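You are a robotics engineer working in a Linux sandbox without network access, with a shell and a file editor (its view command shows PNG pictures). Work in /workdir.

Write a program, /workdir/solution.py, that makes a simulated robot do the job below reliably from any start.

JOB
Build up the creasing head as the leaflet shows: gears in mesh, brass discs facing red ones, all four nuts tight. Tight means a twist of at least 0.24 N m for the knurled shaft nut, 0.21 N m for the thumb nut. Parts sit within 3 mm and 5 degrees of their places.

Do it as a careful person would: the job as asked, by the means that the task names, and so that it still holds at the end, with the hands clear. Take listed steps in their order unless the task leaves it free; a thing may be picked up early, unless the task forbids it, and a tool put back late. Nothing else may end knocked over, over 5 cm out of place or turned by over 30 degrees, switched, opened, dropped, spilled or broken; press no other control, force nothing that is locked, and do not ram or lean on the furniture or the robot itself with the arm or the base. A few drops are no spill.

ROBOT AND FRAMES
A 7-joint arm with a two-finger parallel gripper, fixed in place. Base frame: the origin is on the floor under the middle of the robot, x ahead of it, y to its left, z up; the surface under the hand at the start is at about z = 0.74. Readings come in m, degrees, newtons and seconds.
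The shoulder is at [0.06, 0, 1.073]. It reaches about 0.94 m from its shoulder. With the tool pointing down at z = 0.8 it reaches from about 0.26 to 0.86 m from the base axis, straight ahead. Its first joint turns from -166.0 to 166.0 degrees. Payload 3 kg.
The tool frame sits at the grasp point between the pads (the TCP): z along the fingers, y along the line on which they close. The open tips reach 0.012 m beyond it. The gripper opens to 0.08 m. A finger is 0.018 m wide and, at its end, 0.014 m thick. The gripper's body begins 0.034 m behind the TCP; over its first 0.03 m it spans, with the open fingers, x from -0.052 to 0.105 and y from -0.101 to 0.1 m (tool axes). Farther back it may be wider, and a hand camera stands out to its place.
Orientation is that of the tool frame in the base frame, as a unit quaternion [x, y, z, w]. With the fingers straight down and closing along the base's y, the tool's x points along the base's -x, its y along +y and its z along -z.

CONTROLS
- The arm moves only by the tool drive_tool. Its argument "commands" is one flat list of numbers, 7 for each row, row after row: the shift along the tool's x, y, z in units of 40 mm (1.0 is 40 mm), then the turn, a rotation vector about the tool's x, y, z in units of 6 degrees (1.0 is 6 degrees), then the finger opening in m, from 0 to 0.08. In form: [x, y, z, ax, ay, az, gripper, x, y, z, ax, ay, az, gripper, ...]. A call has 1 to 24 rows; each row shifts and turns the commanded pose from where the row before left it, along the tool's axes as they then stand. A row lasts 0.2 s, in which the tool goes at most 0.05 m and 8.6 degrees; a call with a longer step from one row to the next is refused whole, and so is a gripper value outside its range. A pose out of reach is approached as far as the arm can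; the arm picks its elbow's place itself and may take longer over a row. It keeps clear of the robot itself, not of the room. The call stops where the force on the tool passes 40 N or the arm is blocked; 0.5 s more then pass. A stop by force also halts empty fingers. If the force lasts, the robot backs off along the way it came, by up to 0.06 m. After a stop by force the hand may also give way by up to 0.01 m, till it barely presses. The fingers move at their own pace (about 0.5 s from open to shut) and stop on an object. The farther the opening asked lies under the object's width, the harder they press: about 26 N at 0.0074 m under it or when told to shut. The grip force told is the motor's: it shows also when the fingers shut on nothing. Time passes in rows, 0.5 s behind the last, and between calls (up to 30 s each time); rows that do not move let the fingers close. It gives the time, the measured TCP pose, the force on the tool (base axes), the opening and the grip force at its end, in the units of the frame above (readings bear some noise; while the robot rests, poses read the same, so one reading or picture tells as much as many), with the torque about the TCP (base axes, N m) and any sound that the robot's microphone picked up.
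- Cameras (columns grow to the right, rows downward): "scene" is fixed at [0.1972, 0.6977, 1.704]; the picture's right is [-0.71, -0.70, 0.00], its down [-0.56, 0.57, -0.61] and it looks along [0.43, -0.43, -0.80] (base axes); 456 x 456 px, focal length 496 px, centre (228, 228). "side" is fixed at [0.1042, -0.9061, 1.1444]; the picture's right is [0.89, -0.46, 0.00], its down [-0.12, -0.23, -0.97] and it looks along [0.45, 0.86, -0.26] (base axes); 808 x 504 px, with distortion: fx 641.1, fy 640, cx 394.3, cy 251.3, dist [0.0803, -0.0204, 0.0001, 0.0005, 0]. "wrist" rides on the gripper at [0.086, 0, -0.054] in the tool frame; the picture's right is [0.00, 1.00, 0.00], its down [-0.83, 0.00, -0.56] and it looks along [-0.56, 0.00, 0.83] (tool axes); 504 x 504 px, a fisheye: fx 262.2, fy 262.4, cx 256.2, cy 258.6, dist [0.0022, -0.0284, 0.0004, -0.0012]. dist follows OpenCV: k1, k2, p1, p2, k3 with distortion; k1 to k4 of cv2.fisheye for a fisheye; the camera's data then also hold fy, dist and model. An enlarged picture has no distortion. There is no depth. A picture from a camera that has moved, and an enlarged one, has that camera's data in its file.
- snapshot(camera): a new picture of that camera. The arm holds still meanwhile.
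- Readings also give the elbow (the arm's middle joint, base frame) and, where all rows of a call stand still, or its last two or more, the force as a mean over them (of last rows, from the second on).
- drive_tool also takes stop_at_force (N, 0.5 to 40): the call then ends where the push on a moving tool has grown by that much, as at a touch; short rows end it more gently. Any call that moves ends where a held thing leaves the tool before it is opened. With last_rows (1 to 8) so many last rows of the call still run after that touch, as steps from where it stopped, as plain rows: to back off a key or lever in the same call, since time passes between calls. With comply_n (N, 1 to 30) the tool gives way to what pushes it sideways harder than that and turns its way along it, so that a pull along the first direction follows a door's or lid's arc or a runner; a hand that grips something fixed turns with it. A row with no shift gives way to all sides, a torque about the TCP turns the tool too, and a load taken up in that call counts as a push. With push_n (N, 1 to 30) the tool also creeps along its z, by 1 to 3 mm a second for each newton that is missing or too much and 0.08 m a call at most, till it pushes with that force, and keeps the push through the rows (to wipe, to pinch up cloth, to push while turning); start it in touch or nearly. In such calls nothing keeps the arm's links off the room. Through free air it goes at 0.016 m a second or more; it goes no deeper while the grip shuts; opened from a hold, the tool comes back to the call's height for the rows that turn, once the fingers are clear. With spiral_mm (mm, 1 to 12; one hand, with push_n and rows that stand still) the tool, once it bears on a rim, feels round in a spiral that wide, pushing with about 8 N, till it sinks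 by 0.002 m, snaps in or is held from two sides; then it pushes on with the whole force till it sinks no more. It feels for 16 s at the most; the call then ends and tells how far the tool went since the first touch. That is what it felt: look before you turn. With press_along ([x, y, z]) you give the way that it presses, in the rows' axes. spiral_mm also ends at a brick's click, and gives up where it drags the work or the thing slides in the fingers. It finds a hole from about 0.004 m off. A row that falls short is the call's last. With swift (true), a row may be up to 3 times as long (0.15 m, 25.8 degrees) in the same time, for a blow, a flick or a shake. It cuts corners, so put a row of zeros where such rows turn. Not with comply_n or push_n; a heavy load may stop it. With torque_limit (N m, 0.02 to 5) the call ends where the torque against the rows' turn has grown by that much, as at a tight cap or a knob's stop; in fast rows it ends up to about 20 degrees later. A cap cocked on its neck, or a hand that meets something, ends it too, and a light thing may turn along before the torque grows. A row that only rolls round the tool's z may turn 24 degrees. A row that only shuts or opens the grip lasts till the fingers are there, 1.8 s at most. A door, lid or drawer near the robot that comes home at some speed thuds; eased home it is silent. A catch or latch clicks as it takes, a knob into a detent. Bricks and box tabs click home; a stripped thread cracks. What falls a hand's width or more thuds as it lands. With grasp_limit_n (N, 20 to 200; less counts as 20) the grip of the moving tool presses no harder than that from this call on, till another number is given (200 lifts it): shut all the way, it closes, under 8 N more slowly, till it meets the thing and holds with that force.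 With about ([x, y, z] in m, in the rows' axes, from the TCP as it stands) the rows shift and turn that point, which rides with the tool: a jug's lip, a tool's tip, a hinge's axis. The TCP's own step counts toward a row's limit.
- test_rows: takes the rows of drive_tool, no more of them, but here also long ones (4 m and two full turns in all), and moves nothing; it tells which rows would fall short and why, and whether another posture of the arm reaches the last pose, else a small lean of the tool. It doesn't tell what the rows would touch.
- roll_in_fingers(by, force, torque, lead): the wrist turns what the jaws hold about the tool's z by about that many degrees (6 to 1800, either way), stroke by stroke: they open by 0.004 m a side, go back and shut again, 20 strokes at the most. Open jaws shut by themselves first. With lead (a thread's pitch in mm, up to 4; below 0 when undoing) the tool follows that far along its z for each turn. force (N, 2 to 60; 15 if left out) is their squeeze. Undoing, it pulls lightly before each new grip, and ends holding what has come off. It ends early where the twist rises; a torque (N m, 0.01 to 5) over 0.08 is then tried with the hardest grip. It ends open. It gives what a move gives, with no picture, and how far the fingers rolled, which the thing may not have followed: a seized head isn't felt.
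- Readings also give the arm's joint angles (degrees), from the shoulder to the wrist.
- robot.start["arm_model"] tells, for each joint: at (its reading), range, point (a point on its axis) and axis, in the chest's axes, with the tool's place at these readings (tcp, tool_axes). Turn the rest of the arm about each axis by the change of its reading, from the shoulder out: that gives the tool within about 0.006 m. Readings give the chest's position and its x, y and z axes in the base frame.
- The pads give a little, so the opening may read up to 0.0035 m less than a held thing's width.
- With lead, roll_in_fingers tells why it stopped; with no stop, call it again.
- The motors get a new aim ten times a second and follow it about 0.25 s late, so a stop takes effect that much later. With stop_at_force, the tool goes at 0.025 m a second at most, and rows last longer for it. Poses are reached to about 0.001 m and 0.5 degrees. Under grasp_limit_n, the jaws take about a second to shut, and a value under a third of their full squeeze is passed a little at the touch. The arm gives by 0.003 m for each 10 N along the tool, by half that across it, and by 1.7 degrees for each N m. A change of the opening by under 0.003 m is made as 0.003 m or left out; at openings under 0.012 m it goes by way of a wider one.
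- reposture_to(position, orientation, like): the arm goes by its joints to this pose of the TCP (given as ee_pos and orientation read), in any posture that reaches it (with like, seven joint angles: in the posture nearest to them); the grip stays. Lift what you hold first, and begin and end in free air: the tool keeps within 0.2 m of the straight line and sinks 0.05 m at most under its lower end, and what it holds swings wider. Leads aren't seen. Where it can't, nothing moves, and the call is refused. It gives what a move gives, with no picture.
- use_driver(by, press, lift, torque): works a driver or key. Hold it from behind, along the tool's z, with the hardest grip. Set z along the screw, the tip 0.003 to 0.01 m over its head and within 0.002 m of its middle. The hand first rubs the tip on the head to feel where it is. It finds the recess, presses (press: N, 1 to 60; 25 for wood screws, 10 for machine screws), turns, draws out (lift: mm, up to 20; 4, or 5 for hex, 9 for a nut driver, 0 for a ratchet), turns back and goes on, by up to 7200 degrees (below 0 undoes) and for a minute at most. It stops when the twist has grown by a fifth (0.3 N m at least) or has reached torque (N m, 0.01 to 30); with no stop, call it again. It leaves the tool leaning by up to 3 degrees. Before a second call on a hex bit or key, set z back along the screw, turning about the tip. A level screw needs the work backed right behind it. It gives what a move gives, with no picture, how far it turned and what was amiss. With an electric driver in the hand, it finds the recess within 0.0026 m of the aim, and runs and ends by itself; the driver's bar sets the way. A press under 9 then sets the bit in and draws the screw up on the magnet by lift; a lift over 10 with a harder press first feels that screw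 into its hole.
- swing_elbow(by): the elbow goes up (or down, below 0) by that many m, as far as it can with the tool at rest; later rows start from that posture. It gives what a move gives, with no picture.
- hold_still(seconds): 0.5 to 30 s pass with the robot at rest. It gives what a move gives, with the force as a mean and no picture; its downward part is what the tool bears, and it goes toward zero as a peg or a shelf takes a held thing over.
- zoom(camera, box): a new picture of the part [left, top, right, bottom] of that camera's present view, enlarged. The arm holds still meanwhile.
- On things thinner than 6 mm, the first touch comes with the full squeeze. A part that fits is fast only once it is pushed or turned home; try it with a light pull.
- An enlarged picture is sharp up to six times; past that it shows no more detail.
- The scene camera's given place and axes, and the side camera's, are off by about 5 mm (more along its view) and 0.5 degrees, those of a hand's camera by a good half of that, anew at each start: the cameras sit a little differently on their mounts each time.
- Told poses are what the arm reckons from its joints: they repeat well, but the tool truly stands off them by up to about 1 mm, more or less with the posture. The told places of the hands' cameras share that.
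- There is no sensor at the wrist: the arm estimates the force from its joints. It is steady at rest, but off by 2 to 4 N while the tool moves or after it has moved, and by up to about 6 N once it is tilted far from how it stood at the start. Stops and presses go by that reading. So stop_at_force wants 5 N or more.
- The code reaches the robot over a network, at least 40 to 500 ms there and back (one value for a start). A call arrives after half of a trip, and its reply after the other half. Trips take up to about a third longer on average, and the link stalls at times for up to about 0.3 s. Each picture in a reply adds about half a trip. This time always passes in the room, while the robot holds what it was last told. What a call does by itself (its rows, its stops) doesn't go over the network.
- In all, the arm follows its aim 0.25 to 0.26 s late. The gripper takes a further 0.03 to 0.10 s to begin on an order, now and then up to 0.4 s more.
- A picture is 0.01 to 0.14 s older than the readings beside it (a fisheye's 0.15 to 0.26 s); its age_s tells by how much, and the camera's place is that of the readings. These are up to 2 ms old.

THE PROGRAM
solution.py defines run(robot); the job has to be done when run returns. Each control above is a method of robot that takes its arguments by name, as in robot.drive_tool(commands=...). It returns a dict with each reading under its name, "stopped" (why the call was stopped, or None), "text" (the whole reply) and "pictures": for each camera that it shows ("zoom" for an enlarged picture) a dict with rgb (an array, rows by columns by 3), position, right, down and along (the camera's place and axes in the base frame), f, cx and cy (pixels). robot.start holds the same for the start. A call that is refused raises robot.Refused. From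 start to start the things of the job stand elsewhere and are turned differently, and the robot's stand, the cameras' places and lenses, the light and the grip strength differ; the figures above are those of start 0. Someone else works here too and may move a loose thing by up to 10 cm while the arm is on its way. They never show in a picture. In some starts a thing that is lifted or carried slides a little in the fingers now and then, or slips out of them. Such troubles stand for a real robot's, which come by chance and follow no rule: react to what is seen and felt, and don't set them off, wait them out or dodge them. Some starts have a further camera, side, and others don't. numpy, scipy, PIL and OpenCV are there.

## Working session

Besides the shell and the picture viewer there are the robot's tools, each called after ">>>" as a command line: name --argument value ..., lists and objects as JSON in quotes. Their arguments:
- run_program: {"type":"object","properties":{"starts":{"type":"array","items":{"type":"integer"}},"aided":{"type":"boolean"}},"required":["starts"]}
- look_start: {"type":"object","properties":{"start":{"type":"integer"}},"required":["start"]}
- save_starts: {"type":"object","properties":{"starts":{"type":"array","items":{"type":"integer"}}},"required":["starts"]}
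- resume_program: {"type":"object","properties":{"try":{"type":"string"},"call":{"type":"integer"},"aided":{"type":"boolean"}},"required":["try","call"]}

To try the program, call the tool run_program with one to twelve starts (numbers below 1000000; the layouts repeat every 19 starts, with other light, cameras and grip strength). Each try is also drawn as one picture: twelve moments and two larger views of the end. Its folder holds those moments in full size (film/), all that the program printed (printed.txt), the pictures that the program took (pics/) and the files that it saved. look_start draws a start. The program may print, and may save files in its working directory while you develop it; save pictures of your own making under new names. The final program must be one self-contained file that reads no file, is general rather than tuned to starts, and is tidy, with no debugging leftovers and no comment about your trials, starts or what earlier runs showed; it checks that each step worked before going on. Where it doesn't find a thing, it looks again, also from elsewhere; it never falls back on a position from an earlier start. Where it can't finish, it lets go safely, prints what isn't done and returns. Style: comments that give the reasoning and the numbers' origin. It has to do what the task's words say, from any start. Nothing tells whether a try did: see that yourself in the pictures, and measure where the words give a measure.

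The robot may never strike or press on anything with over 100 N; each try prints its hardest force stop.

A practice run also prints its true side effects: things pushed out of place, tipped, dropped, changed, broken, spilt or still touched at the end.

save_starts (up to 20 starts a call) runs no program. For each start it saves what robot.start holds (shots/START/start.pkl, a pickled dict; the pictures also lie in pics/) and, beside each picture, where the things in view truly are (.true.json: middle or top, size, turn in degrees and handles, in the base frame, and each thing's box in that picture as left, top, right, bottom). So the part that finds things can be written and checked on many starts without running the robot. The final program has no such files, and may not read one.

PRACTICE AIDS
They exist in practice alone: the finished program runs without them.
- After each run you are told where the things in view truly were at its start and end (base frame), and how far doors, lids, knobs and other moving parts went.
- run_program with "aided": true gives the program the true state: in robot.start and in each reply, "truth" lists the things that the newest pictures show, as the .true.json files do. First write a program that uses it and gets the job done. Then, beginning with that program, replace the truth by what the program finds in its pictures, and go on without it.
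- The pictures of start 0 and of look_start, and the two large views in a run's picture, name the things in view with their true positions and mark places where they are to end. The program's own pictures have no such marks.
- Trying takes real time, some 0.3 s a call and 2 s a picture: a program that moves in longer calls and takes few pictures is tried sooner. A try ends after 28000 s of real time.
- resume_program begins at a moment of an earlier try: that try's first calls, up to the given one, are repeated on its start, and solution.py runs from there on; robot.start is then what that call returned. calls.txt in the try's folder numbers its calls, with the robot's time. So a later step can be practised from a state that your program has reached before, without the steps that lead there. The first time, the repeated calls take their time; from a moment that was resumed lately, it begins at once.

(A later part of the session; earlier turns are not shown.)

```bash
cd /workdir && cat src/h_base.py src/dev.py src/z_dev.py; cat summ.py
```

```text
# ---------------------------------------------------------------- finding the base
def patches(mask, grid):
    """The middles of the mask's patches that are about as large as a label."""
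    _, _, stats, middles = cv2.connectedComponentsWithStats(np.uint8(mask))
    step = grid[1, 0, 0] - grid[0, 0, 0]
    return [grid[0, 0] + step * np.array([middle[1], middle[0], 0])
            for area, middle in zip(stats[1:, 4] * step ** 2, middles[1:]) if 1e-4 <= area <= 9e-4]


def spot_base(view, table):
    """Looks for a red and a yellow label side by side at the edge of a green plate.
    Gives the share of the plate that shows green and the base, or None."""
    grid = floor_grid(np.arange(-0.3, 1.1, 0.002), np.arange(-1.0, 1.0, 0.002), table + PLATE_TOP)
    rgb, seen = view.colours(grid)
    red, blue, _ = np.moveaxis(tint(rgb), -1, 0)
    yellows = patches(seen & (blue < -0.55) & (red > 0.1) & (red < 0.5), grid)
    plate = np.meshgrid(np.linspace(-0.025, 0.04, 8), np.linspace(-0.1, 0.1, 25))
    most, best = 0.35, None
    for first in patches(seen & (red > 0.5), grid):
        for second in yellows:
            span = second - first
            if abs(np.linalg.norm(span) - 2 * SHAFT_Y) < 10 * MM:
                labels = Frame((first + second) / 2, np.degrees(np.arctan2(-span[0], span[1])))
                base = Base(labels.at(-LABEL_X.mean(), 0, -PLATE_TOP), labels.yaw)
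                rgb, shown = view.colours(base.at(*plate, PLATE_TOP))
                share = np.mean(shown & (tint(rgb)[..., 0] < -0.12) & (tint(rgb)[..., 1] < -0.05))
                if share > most:
                    most, best = share, base
    return most, best


def base_outline(base, eye):
    """The edges of the bare base: labels, plate, washers and uprights."""
    x, y, _ = base.axes.T
    round_about = np.linspace(0, 2 * np.pi, 20, endpoint=False)
    outline = []
    for side in (-1, 1):
        label = base.at(LABEL_X[:, None], side * LABEL_Y, PLATE_TOP)
        for k, out in enumerate((-1, 1)):
            outline += [segment(*label[k], out * x, LESS_RED, 12), segment(*label[:, k], out * side * y, LESS_RED, 6)]
        ends = np.array([-1, 1])
        outline += [segment(*base.at(side * PLATE_HALF[0], ends * PLATE_HALF[1], PLATE_RIM), side * x, -LESS_RED, 20),
                    segment(*base.at(ends * PLATE_HALF[0], side * PLATE_HALF[1], PLATE_RIM), side * y, -LESS_RED, 10)]
        shaft, post = base.at(0, side * SHAFT_Y, 0), base.at(0, side * POST_Y, 0)
        outline += flanks(post, POST_RADIUS, PLATE_TOP + 10 * MM, POST_TOP, eye, BRIGHTER, 16)
        outline += flanks(shaft, SHAFT_RADIUS, PLATE_TOP, STACK_TOP - 4 * MM, eye, None, 10)
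        outline += [arc(shaft + WASHER_RIM * UP, WASHER_RADIUS, round_about, -BRIGHTER),
                    arc(shaft + SHAFT_TOP * UP, SHAFT_TIP, round_about),
                    arc(post + STUD_TOP * UP, STUD_TIP, round_about), arc(post + POST_TOP * UP, POST_RADIUS, round_about)]
    return outline


def calibrate(views, base, mount, height_known):
    """Fits the base's place and the hand camera's mount to pictures taken with the hand turned
    various ways. Gives both, and the share of the base's edges that were found."""
    def model(values):
        for view in views:
            view.set_mount(values[:6])
        return [(view, base_outline(Base(values[6:9], values[9]), view.eye)) for view in views]

    spread = [3 * MM] * 3 + [0.005] * 3 + [5 * MM, 5 * MM, 0.01 * MM if height_known else 2 * MM, 1.0]
    values, hits = fit_outlines(model, [*mount, *base.origin, base.yaw], spread, [10, 8, 6, 4, 3, 2, 2])
    return Base(values[6:9], values[9]), values[:6], np.concatenate(hits).mean()

class Trace:
    def __init__(s, robot):
        s._r = robot; s.start = robot.start; s.Refused = robot.Refused; s.n = 0; s.log = []; s.f = open('trace.txt', 'w'); s.t0=time.time()
        s.last = robot.start
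    def __getattr__(s, name):
        def call(**kw):
            import pickle
            try:
                r = getattr(s._r, name)(**kw)
            except s.Refused as e:
                s.f.write(f'REFUSED {name} {e}\n'); s.f.flush(); raise
            s.n += 1
            if 'ee_pos' in r: s.last = r
            rec = {k: v for k, v in r.items() if k not in ('pictures',)}
            s.log.append((s.n, name, kw, rec, {k: s.last[k] for k in ('ee_pos', 'orientation', 'joint angles', 'gripper_width')}))
            a = {k: (v if k != 'commands' else len(v)//7) for k, v in kw.items()}
            line = f'{s.n} [{time.time()-s.t0:.0f}] {name} {a}'
            if 'ee_pos' in r:
                line += ' ' + ' '.join(f'{r[k]}' for k in ('clock', 'ee_pos', 'orientation', 'contact_force', 'torque', 'gripper_width', 'grip_force', 'joint angles', 'stopped'))
                line += ' ' + str({k: v for k, v in r.items() if k not in ('clock', 'ee_pos', 'orientation', 'contact_force', 'torque', 'gripper_width', 'grip_force', 'joint angles', 'stopped', 'text', 'pictures', 'truth', 'elbow', 'chest position', 'chest axes', "joints allow a turn about the tool's z of")})
            elif name == 'test_rows': line += ' ' + r['text']
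            s.f.write(line + '\n'); s.f.flush()
            return r
        return call
    def save(s):
        import pickle
        pickle.dump(s.log, open('trace.pkl', 'wb'))


# ================================================================= DEV
import pickle, os, traceback
KINDS={k.name:k for k in RINGS+(BAR,)}
def dump(job,step,robot):
    b=job.bench; a=job.arm
    st={k:v for k,v in a.robot.start.items() if k!='pictures'}; st['pictures']={'wrist':a.lens}
    d=dict(step=step,call=robot.n,start=st,mount=a.mount,seats=a.seats,seat=a.seat,opening=a.opening,place=a.place,axes=a.axes,base=(b.base.origin,b.base.yaw),leaflet=b.leaflet and (b.leaflet.origin,b.leaflet.yaw),
           parts=[(p.kind.name,p.place,p.doubt,p.yaw,p.lean) for p in b.parts],stack=b.stack,bridged=b.bridged,bare=b.bare,
           job={k:v for k,v in job.__dict__.items() if k not in('arm','bench','held','grasp','dragged','dropped')})
    pickle.dump(d,open(f'state{step}.pkl','wb'))
def restore(robot,path):
    d=pickle.load(open(path,'rb')); now=robot.start; robot.start=d['start']; robot.n=d['call']
    job=Job(robot); a=job.arm; a.reading=now; a.mount=d['mount']; a.seats=d['seats']; a.seat=d['seat']; a.opening=d['opening']; a.place=d['place']; a.axes=d['axes']
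    b=job.bench=Bench(Base(*d['base']),a.shoulder); b.leaflet=d['leaflet'] and Frame(*d['leaflet']); b.parts=[Part(KINDS[n],*r) for n,*r in d['parts']]
    b.stack=d['stack']; b.bridged=d['bridged']; b.bare=d['bare']; job.__dict__.update(d['job'])
    return job,d['step']
LOG=open('log.txt','w'); ROBOT=None
def log(*a):
    LOG.write(f'[{ROBOT.n} {ROBOT.last.get("clock",0):.0f}s] '+' '.join(str(x) for x in a)+'\n'); LOG.flush()
def mm(v): return np.round(np.array(v)*1000,1).tolist()
_locate=locate
def locate(view,kind,place,axes,shifts,turns,hides=None,frame=None):
    import inspect
    s=_locate(view,kind,place,axes,shifts,turns,hides,frame); who=inspect.stack()[1].function
    if frame is None:
        log('  ',who,kind.name,f'share {s.share:.2f}',mm(s.shift),s.turns[1:].round(1).tolist())
        keep(who,view,kind,s.place,s.axes,s.share,dict(guess=place,gaxes=axes))
    return s
def keep(who,view,kind,place,axes,share,more):
    os.makedirs('fits',exist_ok=True)
    pickle.dump(dict(picture=view.picture,eye=view.eye,axes=view.axes,kind=kind.name,place=place,paxes=axes,share=share,who=who,tool=JOB.arm.hand,table=JOB.table,**more),open(f'fits/{ROBOT.n:04d}_{who}.pkl','wb'))
_fallen=locate_fallen
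def locate_fallen(view,kind,middle,table,hides,may_rest,axis):
    t=time.time(); p,share=_fallen(view,kind,middle,table,hides,may_rest,axis); A=turn('z',p.yaw)@turn('y',p.lean); c=p.place+p.height/2*UP
    if A[:,2]@(c-view.eye)>0: A=A*[1,-1,-1]
    log('  FALLEN',kind.name,f'share {share:.2f}',mm(JOB.base.local(p.place)),f'yaw {p.yaw-JOB.base.yaw:.0f} lean {p.lean:.0f} {time.time()-t:.0f}s')
    keep('zfallen',view,kind,c-kind.height/2*A[:,2],A,share,dict(middle=middle))
    return p,share
def wrapm(cls,name,fmt):
    f=getattr(cls,name)
    def g(self,*a,**k):
        r=f(self,*a,**k); log(name,fmt(self,a,r)); return r
    setattr(cls,name,g)
def gtxt(j,g,room): return 'NONE' if g is None else f'yaw {g.yaw-j.base.yaw:.0f} tilt {g.tilt} op {g.opening*1000:.0f} lift {g.lift*1000:.0f} aside {g.aside*1000:.0f} swing {g.swing:.0f} room {room*1000:.1f}'
wrapm(Job,'choose',lambda j,a,r:f'{r[0].kind.name} at {mm(j.base.local(r[0].place)[:2])} doubt {r[0].doubt*1000:.1f} {gtxt(j,r[1],r[2])}')
wrapm(Job,'take',lambda j,a,r:f'width {j.arm.width} grip {j.arm.reading["grip_force"]} z {j.arm.reading["ee_pos"][2]} F {j.arm.force} swivel {j.arm.swivel:.0f}')
wrapm(Job,'set_down',lambda j,a,r:f'{mm(j.base.local(j.bench.parts[-1].place)[:2])} z {j.arm.reading["ee_pos"][2]}')
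wrapm(Job,'feel_table',lambda j,a,r:f'{r:.4f} was {j.table:.4f} F {j.arm.force}')
wrapm(Job,'survey',lambda j,a,r:f'base {mm(j.base.origin)} {j.base.yaw:.2f} mount {mm(j.arm.mount)} parts '+' '.join(f'{k.name.split()[-2]}:{sum(p.kind is k for p in j.bench.parts)}' for k in KINDS.values()))
wrapm(Job,'start_nut',lambda j,a,r:f'underside {j.underside-j.table:.4f}')
wrapm(Job,'drag',lambda j,a,r:f'{a[0].kind.name} by {mm(a[1][-1][1]@j.base.axes)} now '+str([mm(j.base.local(p.place)[:2]) for p in j.bench.parts if p.kind is a[0].kind]))
wrapm(Job,'roll_gear',lambda j,a,r:str(a))
wrapm(Job,'get_at',lambda j,a,r:f'{a[0].kind.name} {gtxt(j,a[1],a[2])}')
wrapm(Job,'run_down',lambda j,a,r:f'z {j.arm.place[2]:.4f} yaw {j.arm.yaw:.0f} underside {j.underside-j.table:.4f}')
wrapm(Job,'tighten',lambda j,a,r:f'{r:.2f} yaw {j.arm.yaw:.0f}')
wrapm(Job,'search',lambda j,a,r:f'{a[0].name} {len(a[1])} {r}')
_lift=Arm.lift_elbow
def lift(a):
    s,p=a.swivel,a.place; _lift(a); log(f'lift_elbow {s:.1f} -> {a.swivel:.1f} moved {mm(a.place-p)}')
Arm.lift_elbow=lift
wrapm(Job,'let_go',lambda j,a,r:f'z {j.arm.reading["ee_pos"][2]} yaw {j.arm.yaw-j.base.yaw:.1f}')
_print=print
def print(*a): _print(*a); log('PRINT',*a)
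_attempt=Job.attempt
def run(robot):
    global ROBOT,JOB
    robot=ROBOT=Trace(robot); t0=time.time(); k=0
    try:
        if RESUME: JOB,first=restore(robot,RESUME)
        else:
            JOB=Job(robot); JOB.attempt(JOB.survey); first=FIRST
        job=JOB
        if HOOK: HOOK(job)
        try:
            for k,(name,*call) in enumerate(job.steps()):
                if k<first or k in SKIP: continue
                if k>=LAST: break
                dump(job,k,robot); log(f'== {k} {name}')
                if ABSENT and call[0]==job.put_ring and k%ABSENT==0:
                    log('absent:'); job.behold(call[1],job.base.at(0,call[2]*SHAFT_Y,job.bench.stack[call[2]]))
                job.attempt(*call)
            else: k+=1
            dump(job,k,robot)
        except (Stuck,robot.Refused) as e: print('STUCK',k,e)
        job.withdraw(); _print('done',k,f'sim {robot.last["clock"]:.0f}s real {time.time()-t0:.0f}s')
    except Exception as e:
        _print(traceback.format_exc()[-700:]); log(traceback.format_exc())
    robot.save()
def juggle(job,kinds,n):
    for k in range(n):
        kind=kinds[k%len(kinds)]
        def once():
            job.fetch(kind); job.travel(job.base.at(-0.1,0,0),job.base.yaw+90); job.inspect(); job.set_down()
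        try: job.attempt(once)
        except Stuck as e: print('STUCK',e); break
HOOK=None; RESUME=None; LAST=99; FIRST=1; SKIP=(); ABSENT=0
def topple(job,kind):
    part,grasp,room=job.choose(kind); bench=job.bench
    if not (grasp and grasp.plain): job.fetch(kind); job.set_down(); part=bench.parts[-1]
    ways=[Grasp(yaw,-26,min(2*kind.radius+16*MM,OPEN)) for yaw in bench.yaws(part.place,job.base.yaw+90)]
    grasp,room=bench.roomiest([ways],part.place)
    if room<1*MM:
        job.fetch(kind); job.set_down(); part=bench.parts[-1]
        ways=[Grasp(yaw,-26,min(2*kind.radius+16*MM,OPEN)) for yaw in bench.yaws(part.place,job.base.yaw+90)]
        grasp,room=bench.roomiest([ways],part.place)
    job.take(part,grasp,room); job.grasp=replace(job.grasp,swing=68); job.set_down(); bench.parts.pop()
    job.dropped,job.left_at=kind,job.arm.place
def drop_at(job,kind,x,y,z):
    job.fetch(kind); job.travel(job.base.at(x,y,0),job.base.yaw+90); job.arm.shift((job.table+z+DEPTH-job.arm.place[2])*UP,0.02)
    job.let_go(); job.dropped=kind
def recover(job,kind):
    def once():
        job.fetch(kind); job.travel(job.base.at(-0.1,0,0),job.base.yaw+90); job.inspect(); job.set_down()
    job.attempt(once)
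def trial(job,items):
    for f,kind,*a in items:
        log('#### ',f.__name__,kind.name,a)
        try: job.attempt(f,job,kind,*a); log('#### recover'); recover(job,kind)
        except Stuck as e: print('STUCK',e)
import sys,re,glob,numpy as np
for run in sys.argv[1:]:
  for d in sorted(glob.glob(f'/workdir/runs/{run}*')):
    try: L=open(d+'/log.txt').read().splitlines()
    except FileNotFoundError: continue
    sh={'hover':[],'inspect':[],'behold':[],'absent':[]}; ab=False; ev=[]; tw=[]; zs=[]; tilt=[]; dx=[]; dz=[]; nz=[]
    for l in L:
        if 'absent:' in l: ab=True; continue
        m=re.search(r'(hover|inspect|behold) (.*) share ([\d.]+) \[(.*?)\] \[(.*?)\]',l)
        if m:
            o=[float(x) for x in m[4].split(',')]; a=[float(x) for x in m[5].split(',')]
            k='absent' if ab and m[1]=='behold' else m[1]; sh[k].append((float(m[3]),m[2].split()[-2]))
            if k=='behold': zs.append(o[2])
            if k=='inspect': tilt.append(a[0]); dx.append(o[0]); dz.append(o[2])
        else: ab=False
        if re.search(r'PRINT|drag |roll_gear|search|Traceback',l): ev.append(l[:150])
        if ' tighten ' in l and '==' not in l: tw.append(l.split()[3])
        if 'start_nut' in l: nz.append(l.split()[-1][2:])
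    print(d.split('/')[-1],'twist',*tw,'| start',*nz,'| z %.1f..%.1f'%(min(zs,default=0),max(zs,default=0)),'| held tilt %.1f..%.1f x %.1f..%.1f z %.1f..%.1f'%(min(tilt,default=0),max(tilt,default=0),min(dx,default=0),max(dx,default=0),min(dz,default=0),max(dz,default=0)))
    print('   ',' | '.join(k+' '+' '.join(f'{s:.2f}{n[:3]}' for s,n in sorted(v,reverse=k=='absent')[:3]) for k,v in sh.items() if v))
    for e in ev: print('    ',e)
```

>>> run_program --starts '[101,104,108,111,95,96]'

```text
start 101: the program ran to its end; ended at 564 s after 270 calls; force stops 0; side effects: none; picture: runs/032_start101/film.png
truly, at the start (base frame, m): drive gear middle [0.503, -0.004, 0.746], turned 13.0 degrees; short blue spacer middle [0.474, -0.124, 0.746], turned -159.0 degrees; brass creasing disc middle [0.673, 0.223, 0.747], turned 17.0 degrees; long yellow spacer middle [0.459, -0.334, 0.754], turned -140.0 degrees; brass creasing disc middle [0.641, 0.494, 0.747], turned 45.0 degrees; medium green spacer middle [0.857, -0.103, 0.75], turned 138.0 degrees; brass creasing disc middle [0.618, 0.35, 0.747], turned 84.0 degrees; drive gear middle [0.559, 0.184, 0.746], turned -102.0 degrees; short blue spacer middle [0.797, -0.1, 0.746], turned 118.0 degrees; red grooved disc middle [0.801, -0.028, 0.747], turned 91.0 degrees; long yellow spacer middle [0.815, 0.426, 0.754], turned -178.0 degrees; red grooved disc middle [0.705, -0.27, 0.747], turned 88.0 degrees; medium green spacer middle [0.777, 0.144, 0.75], turned -136.0 degrees; red grooved disc middle [0.594, -0.409, 0.747], turned -153.0 degrees; bridge bar middle [0.604, 0.024, 0.746], turned -81.0 degrees; knurled shaft nut middle [0.647, -0.175, 0.747], turned -38.0 degrees
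truly, at the end (base frame, m): drive gear middle [0.71, -0.025, 0.766], turned -12.0 degrees; short blue spacer middle [0.71, -0.025, 0.778], turned -162.0 degrees; brass creasing disc middle [0.71, 0.025, 0.791], turned 28.0 degrees; long yellow spacer middle [0.71, -0.025, 0.812], turned -122.0 degrees; brass creasing disc middle [0.641, 0.494, 0.747], turned 45.0 degrees; medium green spacer middle [0.857, -0.103, 0.75], turned 138.0 degrees; brass creasing disc middle [0.618, 0.35, 0.747], turned 84.0 degrees; drive gear middle [0.71, 0.025, 0.766], turned -90.0 degrees; short blue spacer middle [0.71, 0.025, 0.778], turned 149.0 degrees; red grooved disc middle [0.801, -0.028, 0.747], turned 91.0 degrees; long yellow spacer middle [0.576, 0.346, 0.759], turned -142.0 degrees; red grooved disc middle [0.71, -0.025, 0.791], turned 82.0 degrees; medium green spacer middle [0.777, 0.144, 0.75], turned -136.0 degrees; red grooved disc middle [0.594, -0.409, 0.747], turned -153.0 degrees; bridge bar middle [0.604, 0.024, 0.746], turned -81.0 degrees; knurled shaft nut middle [0.647, -0.175, 0.747], turned -38.0 degrees
Trying again: the short blue spacer is no longer where it was seen.
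Trying again: the long yellow spacer slipped out of the fingers.
STUCK 9 no long yellow spacer is to be found
done 9 sim 564s real 703s

start 104: the program ran to its end; ended at 1651 s after 895 calls; force stops 0; side effects: none; picture: runs/032_start104/film.png
truly, at the start (base frame, m): drive gear middle [0.39, 0.315, 0.746], turned 41.0 degrees; short blue spacer middle [0.549, -0.097, 0.746], turned 70.0 degrees; brass creasing disc middle [0.773, 0.472, 0.747], turned 150.0 degrees; long yellow spacer middle [0.591, 0.018, 0.754], turned 153.0 degrees; brass creasing disc middle [0.662, 0.419, 0.747], turned -57.0 degrees; medium green spacer middle [0.655, -0.09, 0.75], turned 147.0 degrees; brass creasing disc middle [0.57, 0.524, 0.747], turned -175.0 degrees; drive gear middle [0.814, 0.238, 0.746], turned -47.0 degrees; short blue spacer middle [0.861, -0.225, 0.746], turned -74.0 degrees; red grooved disc middle [0.663, -0.342, 0.747], turned -143.0 degrees; long yellow spacer middle [0.519, 0.322, 0.754], turned -109.0 degrees; red grooved disc middle [0.534, -0.21, 0.747], turned 87.0 degrees; medium green spacer middle [0.788, 0.15, 0.75], turned -21.0 degrees; red grooved disc middle [0.759, -0.089, 0.747], turned -116.0 degrees; bridge bar middle [0.509, 0.097, 0.746], turned -172.0 degrees; knurled shaft nut middle [0.854, -0.052, 0.747], turned -114.0 degrees
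truly, at the end (base frame, m): drive gear middle [0.71, 0.075, 0.766], turned 39.0 degrees; short blue spacer middle [0.71, 0.075, 0.778], turned 67.0 degrees; brass creasing disc middle [0.71, 0.125, 0.867], turned 145.0 degrees; long yellow spacer middle [0.71, 0.075, 0.812], turned 153.0 degrees; brass creasing disc middle [0.71, 0.125, 0.791], turned -38.0 degrees; medium green spacer middle [0.71, 0.075, 0.85], turned 139.0 degrees; brass creasing disc middle [0.71, 0.125, 0.833], turned -175.0 degrees; drive gear middle [0.71, 0.125, 0.766], turned -51.0 degrees; short blue spacer middle [0.71, 0.125, 0.778], turned -102.0 degrees; red grooved disc middle [0.71, 0.075, 0.833], turned -150.0 degrees; long yellow spacer middle [0.71, 0.125, 0.812], turned -99.0 degrees; red grooved disc middle [0.71, 0.075, 0.791], turned 84.0 degrees; medium green spacer middle [0.71, 0.125, 0.85], turned -19.0 degrees; red grooved disc middle [0.71, 0.075, 0.867], turned -125.0 degrees; bridge bar middle [0.71, 0.099, 0.905], turned -90.0 degrees; knurled shaft nut middle [0.71, 0.125, 0.881], turned -89.0 degrees
done 25 sim 1651s real 2127s

start 108: the program ran to its end; ended at 1509 s after 961 calls; force stops 0; side effects: none; picture: runs/032_start108/film.png
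truly, at the start (base frame, m): drive gear middle [0.415, 0.547, 0.746], turned -10.0 degrees; short blue spacer middle [0.488, -0.074, 0.746], turned -151.0 degrees; brass creasing disc middle [0.43, 0.078, 0.747], turned 150.0 degrees; long yellow spacer middle [0.892, 0.087, 0.754], turned -156.0 degrees; brass creasing disc middle [0.57, 0.467, 0.747], turned 79.0 degrees; medium green spacer middle [0.36, -0.189, 0.75], turned 13.0 degrees; brass creasing disc middle [0.528, 0.372, 0.747], turned 55.0 degrees; drive gear middle [0.715, 0.336, 0.746], turned -77.0 degrees; short blue spacer middle [0.777, 0.11, 0.746], turned 173.0 degrees; red grooved disc middle [0.801, 0.027, 0.747], turned 88.0 degrees; long yellow spacer middle [0.621, 0.321, 0.754], turned 148.0 degrees; red grooved disc middle [0.632, -0.05, 0.747], turned 117.0 degrees; medium green spacer middle [0.789, 0.468, 0.75], turned -2.0 degrees; red grooved disc middle [0.816, -0.116, 0.747], turned -178.0 degrees; bridge bar middle [0.544, 0.102, 0.746], turned -86.0 degrees; knurled shaft nut middle [0.712, -0.013, 0.747], turned -140.0 degrees
truly, at the end (base frame, m): drive gear middle [0.66, 0.125, 0.766], turned -34.0 degrees; short blue spacer middle [0.66, 0.125, 0.778], turned -155.0 degrees; brass creasing disc middle [0.66, 0.175, 0.791], turned 144.0 degrees; long yellow spacer middle [0.66, 0.175, 0.812], turned -169.0 degrees; brass creasing disc middle [0.66, 0.175, 0.867], turned 53.0 degrees; medium green spacer middle [0.66, 0.175, 0.85], turned 5.0 degrees; brass creasing disc middle [0.66, 0.175, 0.833], turned 48.0 degrees; drive gear middle [0.66, 0.175, 0.766], turned -84.0 degrees; short blue spacer middle [0.66, 0.175, 0.778], turned 149.0 degrees; red grooved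 disc middle [0.66, 0.125, 0.833], turned 83.0 degrees; long yellow spacer middle [0.66, 0.125, 0.812], turned 175.0 degrees; red grooved disc middle [0.66, 0.125, 0.791], turned 112.0 degrees; medium green spacer middle [0.66, 0.125, 0.85], turned -46.0 degrees; red grooved disc middle [0.66, 0.125, 0.867], turned 168.0 degrees; bridge bar middle [0.661, 0.15, 0.905], turned -90.0 degrees; knurled shaft nut middle [0.66, 0.175, 0.881], turned -93.0 degrees
Trying again: the brass disc slipped out of the fingers.
Trying again: the shaft nut slipped out of the fingers.
done 25 sim 1509s real 2015s

start 111: the program ran to its end; ended at 1369 s after 868 calls; force stops 0; side effects: none; picture: runs/032_start111/film.png
truly, at the start (base frame, m): drive gear middle [0.55, 0.502, 0.746], turned -93.0 degrees; short blue spacer middle [0.449, -0.132, 0.746], turned 130.0 degrees; brass creasing disc middle [0.524, 0.305, 0.747], turned -93.0 degrees; long yellow spacer middle [0.54, -0.016, 0.754], turned 103.0 degrees; brass creasing disc middle [0.739, 0.187, 0.747], turned -6.0 degrees; medium green spacer middle [0.515, -0.29, 0.75], turned 57.0 degrees; brass creasing disc middle [0.417, 0.46, 0.747], turned 58.0 degrees; drive gear middle [0.665, 0.321, 0.746], turned -50.0 degrees; short blue spacer middle [0.681, -0.14, 0.746], turned 5.0 degrees; red grooved disc middle [0.628, -0.218, 0.747], turned 174.0 degrees; long yellow spacer middle [0.732, 0.062, 0.754], turned -17.0 degrees; red grooved disc middle [0.696, -0.064, 0.747], turned 50.0 degrees; medium green spacer middle [0.719, 0.411, 0.75], turned -8.0 degrees; red grooved disc middle [0.559, -0.084, 0.747], turned 26.0 degrees; bridge bar middle [0.437, 0.096, 0.746], turned 167.0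 degrees; knurled shaft nut middle [0.757, -0.216, 0.747], turned -21.0 degrees
truly, at the end (base frame, m): drive gear middle [0.66, 0.175, 0.766], turned -93.0 degrees; short blue spacer middle [0.66, 0.125, 0.778], turned 147.0 degrees; brass creasing disc middle [0.66, 0.175, 0.791], turned -93.0 degrees; long yellow spacer middle [0.66, 0.125, 0.812], turned 92.0 degrees; brass creasing disc middle [0.66, 0.175, 0.867], turned -14.0 degrees; medium green spacer middle [0.66, 0.175, 0.85], turned 40.0 degrees; brass creasing disc middle [0.66, 0.175, 0.833], turned 51.0 degrees; drive gear middle [0.66, 0.125, 0.766], turned -26.0 degrees; short blue spacer middle [0.66, 0.175, 0.778], turned 2.0 degrees; red grooved disc middle [0.66, 0.125, 0.833], turned 165.0 degrees; long yellow spacer middle [0.66, 0.175, 0.812], turned -53.0 degrees; red grooved disc middle [0.66, 0.125, 0.867], turned 38.0 degrees; medium green spacer middle [0.66, 0.125, 0.85], turned -19.0 degrees; red grooved disc middle [0.66, 0.125, 0.791], turned 22.0 degrees; bridge bar middle [0.66, 0.15, 0.905], turned -90.0 degrees; knurled shaft nut middle [0.66, 0.125, 0.881], turned 1.0 degrees
Trying again: the drive gear is no longer where it was seen.
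done 25 sim 1369s real 1861s

start 95: the program ran to its end; ended at 1368 s after 886 calls; force stops 0; side effects: none; picture: runs/032_start95/film.png
truly, at the start (base frame, m): drive gear middle [0.447, 0.356, 0.746], turned 47.0 degrees; short blue spacer middle [0.628, -0.256, 0.746], turned -30.0 degrees; brass creasing disc middle [0.493, 0.491, 0.747], turned -161.0 degrees; long yellow spacer middle [0.598, -0.153, 0.754], turned -48.0 degrees; brass creasing disc middle [0.633, 0.392, 0.747], turned -79.0 degrees; medium green spacer middle [0.56, -0.229, 0.75], turned -115.0 degrees; brass creasing disc middle [0.645, 0.288, 0.747], turned 107.0 degrees; drive gear middle [0.584, 0.173, 0.746], turned 38.0 degrees; short blue spacer middle [0.793, -0.018, 0.746], turned -140.0 degrees; red grooved disc middle [0.737, 0.089, 0.747], turned -109.0 degrees; long yellow spacer middle [0.685, -0.099, 0.754], turned 12.0 degrees; red grooved disc middle [0.873, 0.054, 0.747], turned -152.0 degrees; medium green spacer middle [0.734, 0.386, 0.75], turned -113.0 degrees; red grooved disc middle [0.843, -0.097, 0.747], turned 29.0 degrees; bridge bar middle [0.471, 0.045, 0.746], turned -4.0 degrees; knurled shaft nut middle [0.81, -0.331, 0.747], turned 18.0 degrees
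truly, at the end (base frame, m): drive gear middle [0.66, 0.075, 0.766], turned 48.0 degrees; short blue spacer middle [0.66, 0.025, 0.778], turned -32.0 degrees; brass creasing disc middle [0.66, 0.075, 0.867], turned -174.0 degrees; long yellow spacer middle [0.66, 0.025, 0.812], turned -54.0 degrees; brass creasing disc middle [0.66, 0.075, 0.833], turned -84.0 degrees; medium green spacer middle [0.66, 0.025, 0.85], turned -120.0 degrees; brass creasing disc middle [0.66, 0.074, 0.791], turned 99.0 degrees; drive gear middle [0.66, 0.025, 0.766], turned 15.0 degrees; short blue spacer middle [0.66, 0.075, 0.778], turned -147.0 degrees; red grooved disc middle [0.66, 0.025, 0.867], turned -118.0 degrees; long yellow spacer middle [0.66, 0.075, 0.812], turned 6.0 degrees; red grooved disc middle [0.66, 0.025, 0.833], turned -168.0 degrees; medium green spacer middle [0.66, 0.075, 0.85], turned -124.0 degrees; red grooved disc middle [0.66, 0.025, 0.791], turned 47.0 degrees; bridge bar middle [0.66, 0.049, 0.905], turned 90.0 degrees; knurled shaft nut middle [0.66, 0.075, 0.881], turned 38.0 degrees
Trying again: the brass disc is no longer where it was seen.
done 25 sim 1368s real 1767s

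start 96: the program ran to its end; ended at 1398 s after 885 calls; force stops 0; side effects: none; picture: runs/032_start96/film.png
truly, at the start (base frame, m): drive gear middle [0.739, 0.246, 0.746], turned 169.0 degrees; short blue spacer middle [0.683, -0.176, 0.746], turned -97.0 degrees; brass creasing disc middle [0.784, 0.119, 0.747], turned -132.0 degrees; long yellow spacer middle [0.841, -0.032, 0.754], turned -84.0 degrees; brass creasing disc middle [0.575, 0.298, 0.747], turned -147.0 degrees; medium green spacer middle [0.809, 0.044, 0.75], turned 171.0 degrees; brass creasing disc middle [0.614, 0.128, 0.747], turned -146.0 degrees; drive gear middle [0.51, 0.154, 0.746], turned -99.0 degrees; short blue spacer middle [0.799, -0.19, 0.746], turned 101.0 degrees; red grooved disc middle [0.863, -0.226, 0.747], turned -85.0 degrees; long yellow spacer middle [0.543, 0.465, 0.754], turned -124.0 degrees; red grooved disc middle [0.459, -0.287, 0.747], turned -21.0 degrees; medium green spacer middle [0.741, 0.38, 0.75], turned 135.0 degrees; red grooved disc middle [0.571, -0.076, 0.747], turned 51.0 degrees; bridge bar middle [0.488, 0.036, 0.746], turned -173.0 degrees; knurled shaft nut middle [0.401, -0.133, 0.747], turned -40.0 degrees
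truly, at the end (base frame, m): drive gear middle [0.71, 0.025, 0.766], turned 176.0 degrees; short blue spacer middle [0.71, -0.025, 0.778], turned -101.0 degrees; brass creasing disc middle [0.71, 0.025, 0.867], turned -138.0 degrees; long yellow spacer middle [0.71, -0.025, 0.812], turned -97.0 degrees; brass creasing disc middle [0.71, 0.025, 0.833], turned -146.0 degrees; medium green spacer middle [0.71, 0.025, 0.85], turned 162.0 degrees; brass creasing disc middle [0.71, 0.025, 0.791], turned -152.0 degrees; drive gear middle [0.71, -0.026, 0.766], turned -113.0 degrees; short blue spacer middle [0.71, 0.025, 0.778], turned 84.0 degrees; red grooved disc middle [0.71, -0.025, 0.867], turned -77.0 degrees; long yellow spacer middle [0.71, 0.025, 0.812], turned -139.0 degrees; red grooved disc middle [0.71, -0.025, 0.833], turned -32.0 degrees; medium green spacer middle [0.71, -0.025, 0.85], turned 129.0 degrees; red grooved disc middle [0.71, -0.025, 0.791], turned 58.0 degrees; bridge bar middle [0.71, -0.001, 0.905], turned -90.0 degrees; knurled shaft nut middle [0.71, -0.025, 0.881], turned -22.0 degrees
Trying again: the red disc slipped out of the fingers.
Trying again: the shaft nut is no longer where it was seen.
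done 25 sim 1398s real 1852s
```

```bash
cd /workdir && python3 summ.py 032 && tail -40 runs/032_start101/log.txt | cut -c1-220 && ls runs/032_start101/pics | tail -40
```

```text
032_start101 twist | start | z -0.9..7.7 | held tilt -0.8..0.1 x -0.7..0.6 z 0.5..1.2
    hover 0.66yel 0.72red 0.73yel | inspect 0.59dri 0.63dri 0.83blu | behold 0.28dri 0.34dri 0.34dri
     [67 142s] roll_gear (-1, 0.026000000000000002, 1)
     [73 152s] PRINT Trying again: the short blue spacer is no longer where it was seen.
     [198 393s] PRINT Trying again: the long yellow spacer slipped out of the fingers.
     [212 421s] search long yellow spacer 1 False
     [269 558s] search long yellow spacer 6 False
     [269 558s] PRINT STUCK 9 no long yellow spacer is to be found
032_start104 twist 0.48 0.42 0.60 0.23 | start 1445 1448 1778 1779 | z -0.8..0.5 | held tilt -0.8..0.3 x -0.7..0.9 z 0.3..1.5
    hover 0.64sha 0.65bri 0.66sha | inspect 0.58bri 0.63dri 0.64dri | behold 0.61dri 0.62blu 0.62dri
032_start108 twist 0.60 0.59 0.69 0.58 | start 1441 1444 1774 1778 | z -1.1..0.6 | held tilt -0.4..0.4 x -0.4..0.8 z 0.2..1.3
    hover 0.63bri 0.63sha 0.65thu | inspect 0.54bri 0.60dri 0.60dri | behold 0.52bri 0.59dri 0.62dri
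     [320 579s] PRINT Trying again: the brass disc slipped out of the fingers.
     [323 582s] search brass disc 1 True
     [523 873s] PRINT Trying again: the shaft nut slipped out of the fingers.
     [526 878s] search shaft nut 1 True
032_start111 twist 0.36 0.42 0.48 0.53 | start 1439 1442 1786 1779 | z -1.3..0.4 | held tilt -0.7..0.5 x -0.8..0.8 z 0.1..1.4
    hover 0.65sha 0.66bri 0.68sha | inspect 0.60bri 0.62dri 0.66dri | behold 0.57bri 0.61blu 0.61dri
     [29 66s] PRINT Trying again: the drive gear is no longer where it was seen.
032_start95 twist 0.56 0.54 0.66 0.55 | start 1443 1443 1780 1776 | z -1.3..0.1 | held tilt -0.9..0.3 x -0.4..0.8 z -0.2..1.1
    hover 0.65bri 0.66sha 0.68sha | inspect 0.61dri 0.61dri 0.62thu | behold 0.58blu 0.61dri 0.61yel
     [122 226s] PRINT Trying again: the brass disc is no longer where it was seen.
032_start96 twist 0.31 0.37 0.42 0.42 | start 1441 1439 1770 1773 | z -0.9..0.1 | held tilt -0.8..0.3 x -0.8..1.4 z -2.3..1.3
    hover 0.63bri 0.65sha 0.68sha | inspect 0.61bri 0.63dri 0.63dri | behold 0.57bri 0.58yel 0.60blu
     [272 500s] PRINT Trying again: the red disc slipped out of the fingers.
     [275 505s] search red disc 1 True
     [323 596s] PRINT Trying again: the shaft nut is no longer where it was seen.
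     [491 818s] search shaft nut 6 True
[147 293s] get_at brass disc yaw 90 tilt 0 op 65 lift 0 aside 0 swing 0 room 5.0
[150 297s]    inspect brass disc share 0.85 [-0.5, 0.2, 0.8] [-0.0, -0.0]
[154 305s] let_go z 0.8854 yaw 90.0
[157 309s]    behold brass disc share 0.72 [0.0, -0.1, -0.9] [-0.0, 0.0]
[157 309s] == 8 put a long yellow spacer on the shaft by the red label
[157 309s] choose long yellow spacer at [-250.3, -336.0] doubt 4.1 yaw 90 tilt 0 op 44 lift 0 aside 0 swing 0 room 5.0
[160 315s]    hover long yellow spacer share 0.77 [-0.1, -4.0, -0.1] [0.0, -0.0]
[163 323s] take width 0.0271 grip 39.9 z 0.7534 F [ 0.7 -0.7  0.1] swivel -5
[163 323s] get_at long yellow spacer yaw 90 tilt 0 op 44 lift 0 aside 0 swing 0 room 5.0
[166 328s]    inspect long yellow spacer share 0.89 [-0.1, 0.2, 0.8] [-0.3, -0.0]
[170 337s] let_go z 0.885 yaw 90.0
[173 341s]    behold long yellow spacer share 0.68 [-0.2, 0.2, 0.1] [-0.0, -0.0]
[173 341s] == 9 put a long yellow spacer on the shaft by the yellow label
[173 341s] choose long yellow spacer at [105.9, 425.4] doubt 7.7 yaw 202 tilt 28 op 44 lift 0 aside 0 swing 0 room 5.1
[176 351s] lift_elbow 19.4 -> 1.7 moved [0.1, 0.6, -1.6]
[180 357s] lift_elbow 2.2 -> -0.3 moved [0.0, -0.2, 0.4]
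[181 357s]    hover long yellow spacer share 0.66 [1.1, 1.2, -0.0] [0.0, -0.0]
[184 363s] take width 0.0269 grip 40.5 z 0.7571 F [ 0.6  0.5 -1. ] swivel -0
[184 363s] get_at long yellow spacer yaw 202 tilt 28 op 44 lift 0 aside 0 swing 0 room 5.1
[190 376s] set_down [-175.0, 350.0] z 0.755
[190 376s] choose long yellow spacer at [-175.0, 350.0] doubt 8.0 yaw 90 tilt 0 op 44 lift 0 aside 0 swing 0 room 5.0
[194 384s]    hover long yellow spacer share 0.73 [-0.7, -5.2, -0.1] [-0.0, 0.0]
[197 391s] take width 0.0269 grip 39.7 z 0.7531 F [ 0.7  1.7 -0.2] swivel -2
[197 391s] get_at long yellow spacer yaw 90 tilt 0 op 44 lift 0 aside 0 swing 0 room 5.0
[198 393s] PRINT Trying again: the long yellow spacer slipped out of the fingers.
[203 398s]   FALLEN long yellow spacer share 0.41 [-134.6, 346.1, 0.0] yaw 88 lean 90 1s
[206 406s]   FALLEN long yellow spacer share 0.44 [-133.5, 344.4, 0.0] yaw -100 lean 90 1s
[209 412s]   FALLEN long yellow spacer share 0.40 [-132.9, 346.0, 0.0] yaw 89 lean 90 1s
[212 421s]   FALLEN long yellow spacer share 0.49 [-134.0, 345.9, 0.0] yaw -99 lean 90 1s
[212 421s] search long yellow spacer 1 False
[217 430s]   FALLEN long yellow spacer share 0.41 [-129.9, 345.3, 0.0] yaw -166 lean 90 1s
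[224 445s]   FALLEN long yellow spacer share 0.42 [-135.9, 345.5, 0.0] yaw 83 lean 90 1s
[232 467s]   FALLEN long yellow spacer share 0.42 [-138.7, 347.6, 0.0] yaw 1 lean 90 2s
[239 482s]   FALLEN long yellow spacer share 0.39 [-129.8, 346.4, 0.0] yaw -98 lean 90 2s
[246 498s]   FALLEN long yellow spacer share 0.36 [-139.0, 343.7, 0.0] yaw 127 lean 90 1s
[253 514s]   FALLEN long yellow spacer share 0.43 [-133.0, 344.5, 0.0] yaw -99 lean 90 1s
[260 532s]   FALLEN long yellow spacer share 0.46 [-135.4, 347.5, 0.0] yaw 87 lean 90 3s
[267 550s]   FALLEN long yellow spacer share 0.42 [-135.6, 344.5, 0.0] yaw -13 lean 90 1s
[269 558s] search long yellow spacer 6 False
[269 558s] PRINT STUCK 9 no long yellow spacer is to be found
278_wrist.json
278_wrist.png
280_wrist.json
280_wrist.png
281_zoom.json
281_zoom.png
284_wrist.json
284_wrist.png
286_wrist.json
286_wrist.png
288_wrist.json
288_wrist.png
289_zoom.json
289_zoom.png
291_wrist.json
291_wrist.png
293_wrist.json
293_wrist.png
295_wrist.json
295_wrist.png
296_zoom.json
296_zoom.png
299_wrist.json
299_wrist.png
301_wrist.json
301_wrist.png
303_wrist.json
303_wrist.png
304_zoom.json
304_zoom.png
306_wrist.json
306_wrist.png
309_wrist.json
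309_wrist.png
311_wrist.json
311_wrist.png
312_zoom.json
312_zoom.png
314_wrist.json
314_wrist.png
```

View /workdir/runs/032_start101/film.png

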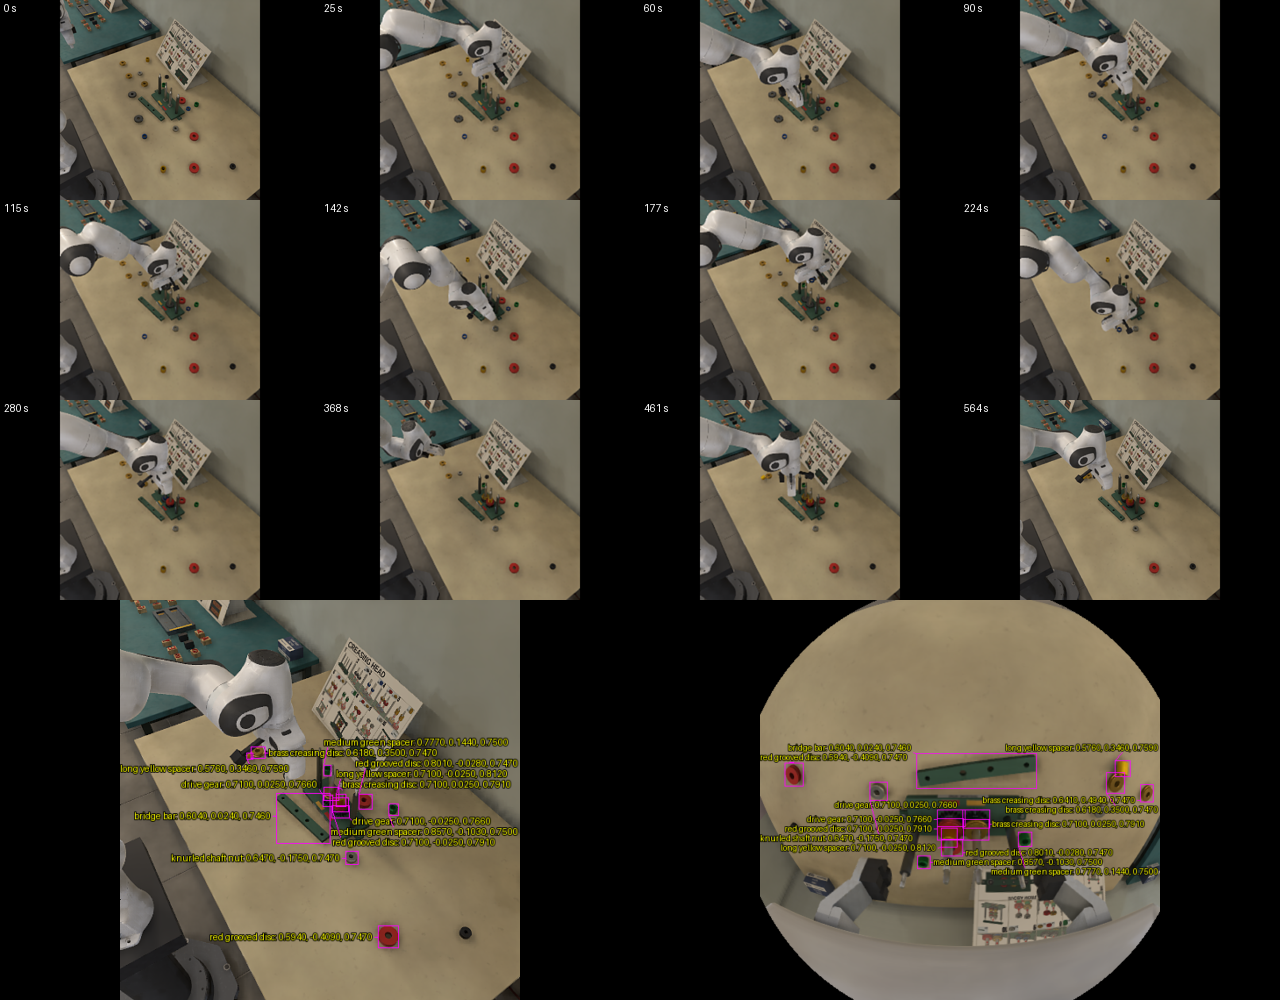

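```bash
cd /workdir && cat vfal.py; ls runs/032_start101/fits | tail -14; python3 vfal.py 032_start101:203 032_start101:206 032_start101:209 032_start101:212 032_start101:217 032_start101:232
```

```text
from lib import *
ims=[]
for a in sys.argv[1:]:
    run,c=a.split(':')
    d=getfit(sorted(glob.glob(f'runs/{run}/fits/{int(c):04d}_*.pkl'))[-1]); v=d['view']
    P=d.get('middle',d['place']); u=v.project(P); h=v.focal[0]*0.055/np.linalg.norm(P-v.eye); f=330/2/h
    M=np.array([[f,0,165-f*u[0]],[0,f,165-f*u[1]]]); im=cv2.warpAffine(np.clip(v.rgb[:,:,::-1],0,255).astype(np.uint8),M,(330,330),flags=cv2.INTER_CUBIC)
    sg=d['s']; Q=np.concatenate([sg.place+e[0]@sg.axes.T for e in outline_of(d['K'],(v.eye-sg.place)@sg.axes)])
    for p in v.project(Q): cv2.circle(im,tuple(int(x) for x in (M@[*p,1])*16),12,(0,0,255),-1,cv2.LINE_AA,4)
    cv2.drawMarker(im,(165,165),(255,0,0)); cv2.putText(im,f"{a} {sg.share:.2f}",(3,14),0,0.5,(0,255,255),1); ims.append(im)
mont(ims,'v/a.png',4)
0181_hover.pkl
0194_hover.pkl
0203_zfallen.pkl
0206_zfallen.pkl
0209_zfallen.pkl
0212_zfallen.pkl
0217_zfallen.pkl
0224_zfallen.pkl
0232_zfallen.pkl
0239_zfallen.pkl
0246_zfallen.pkl
0253_zfallen.pkl
0260_zfallen.pkl
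0267_zfallen.pkl
```

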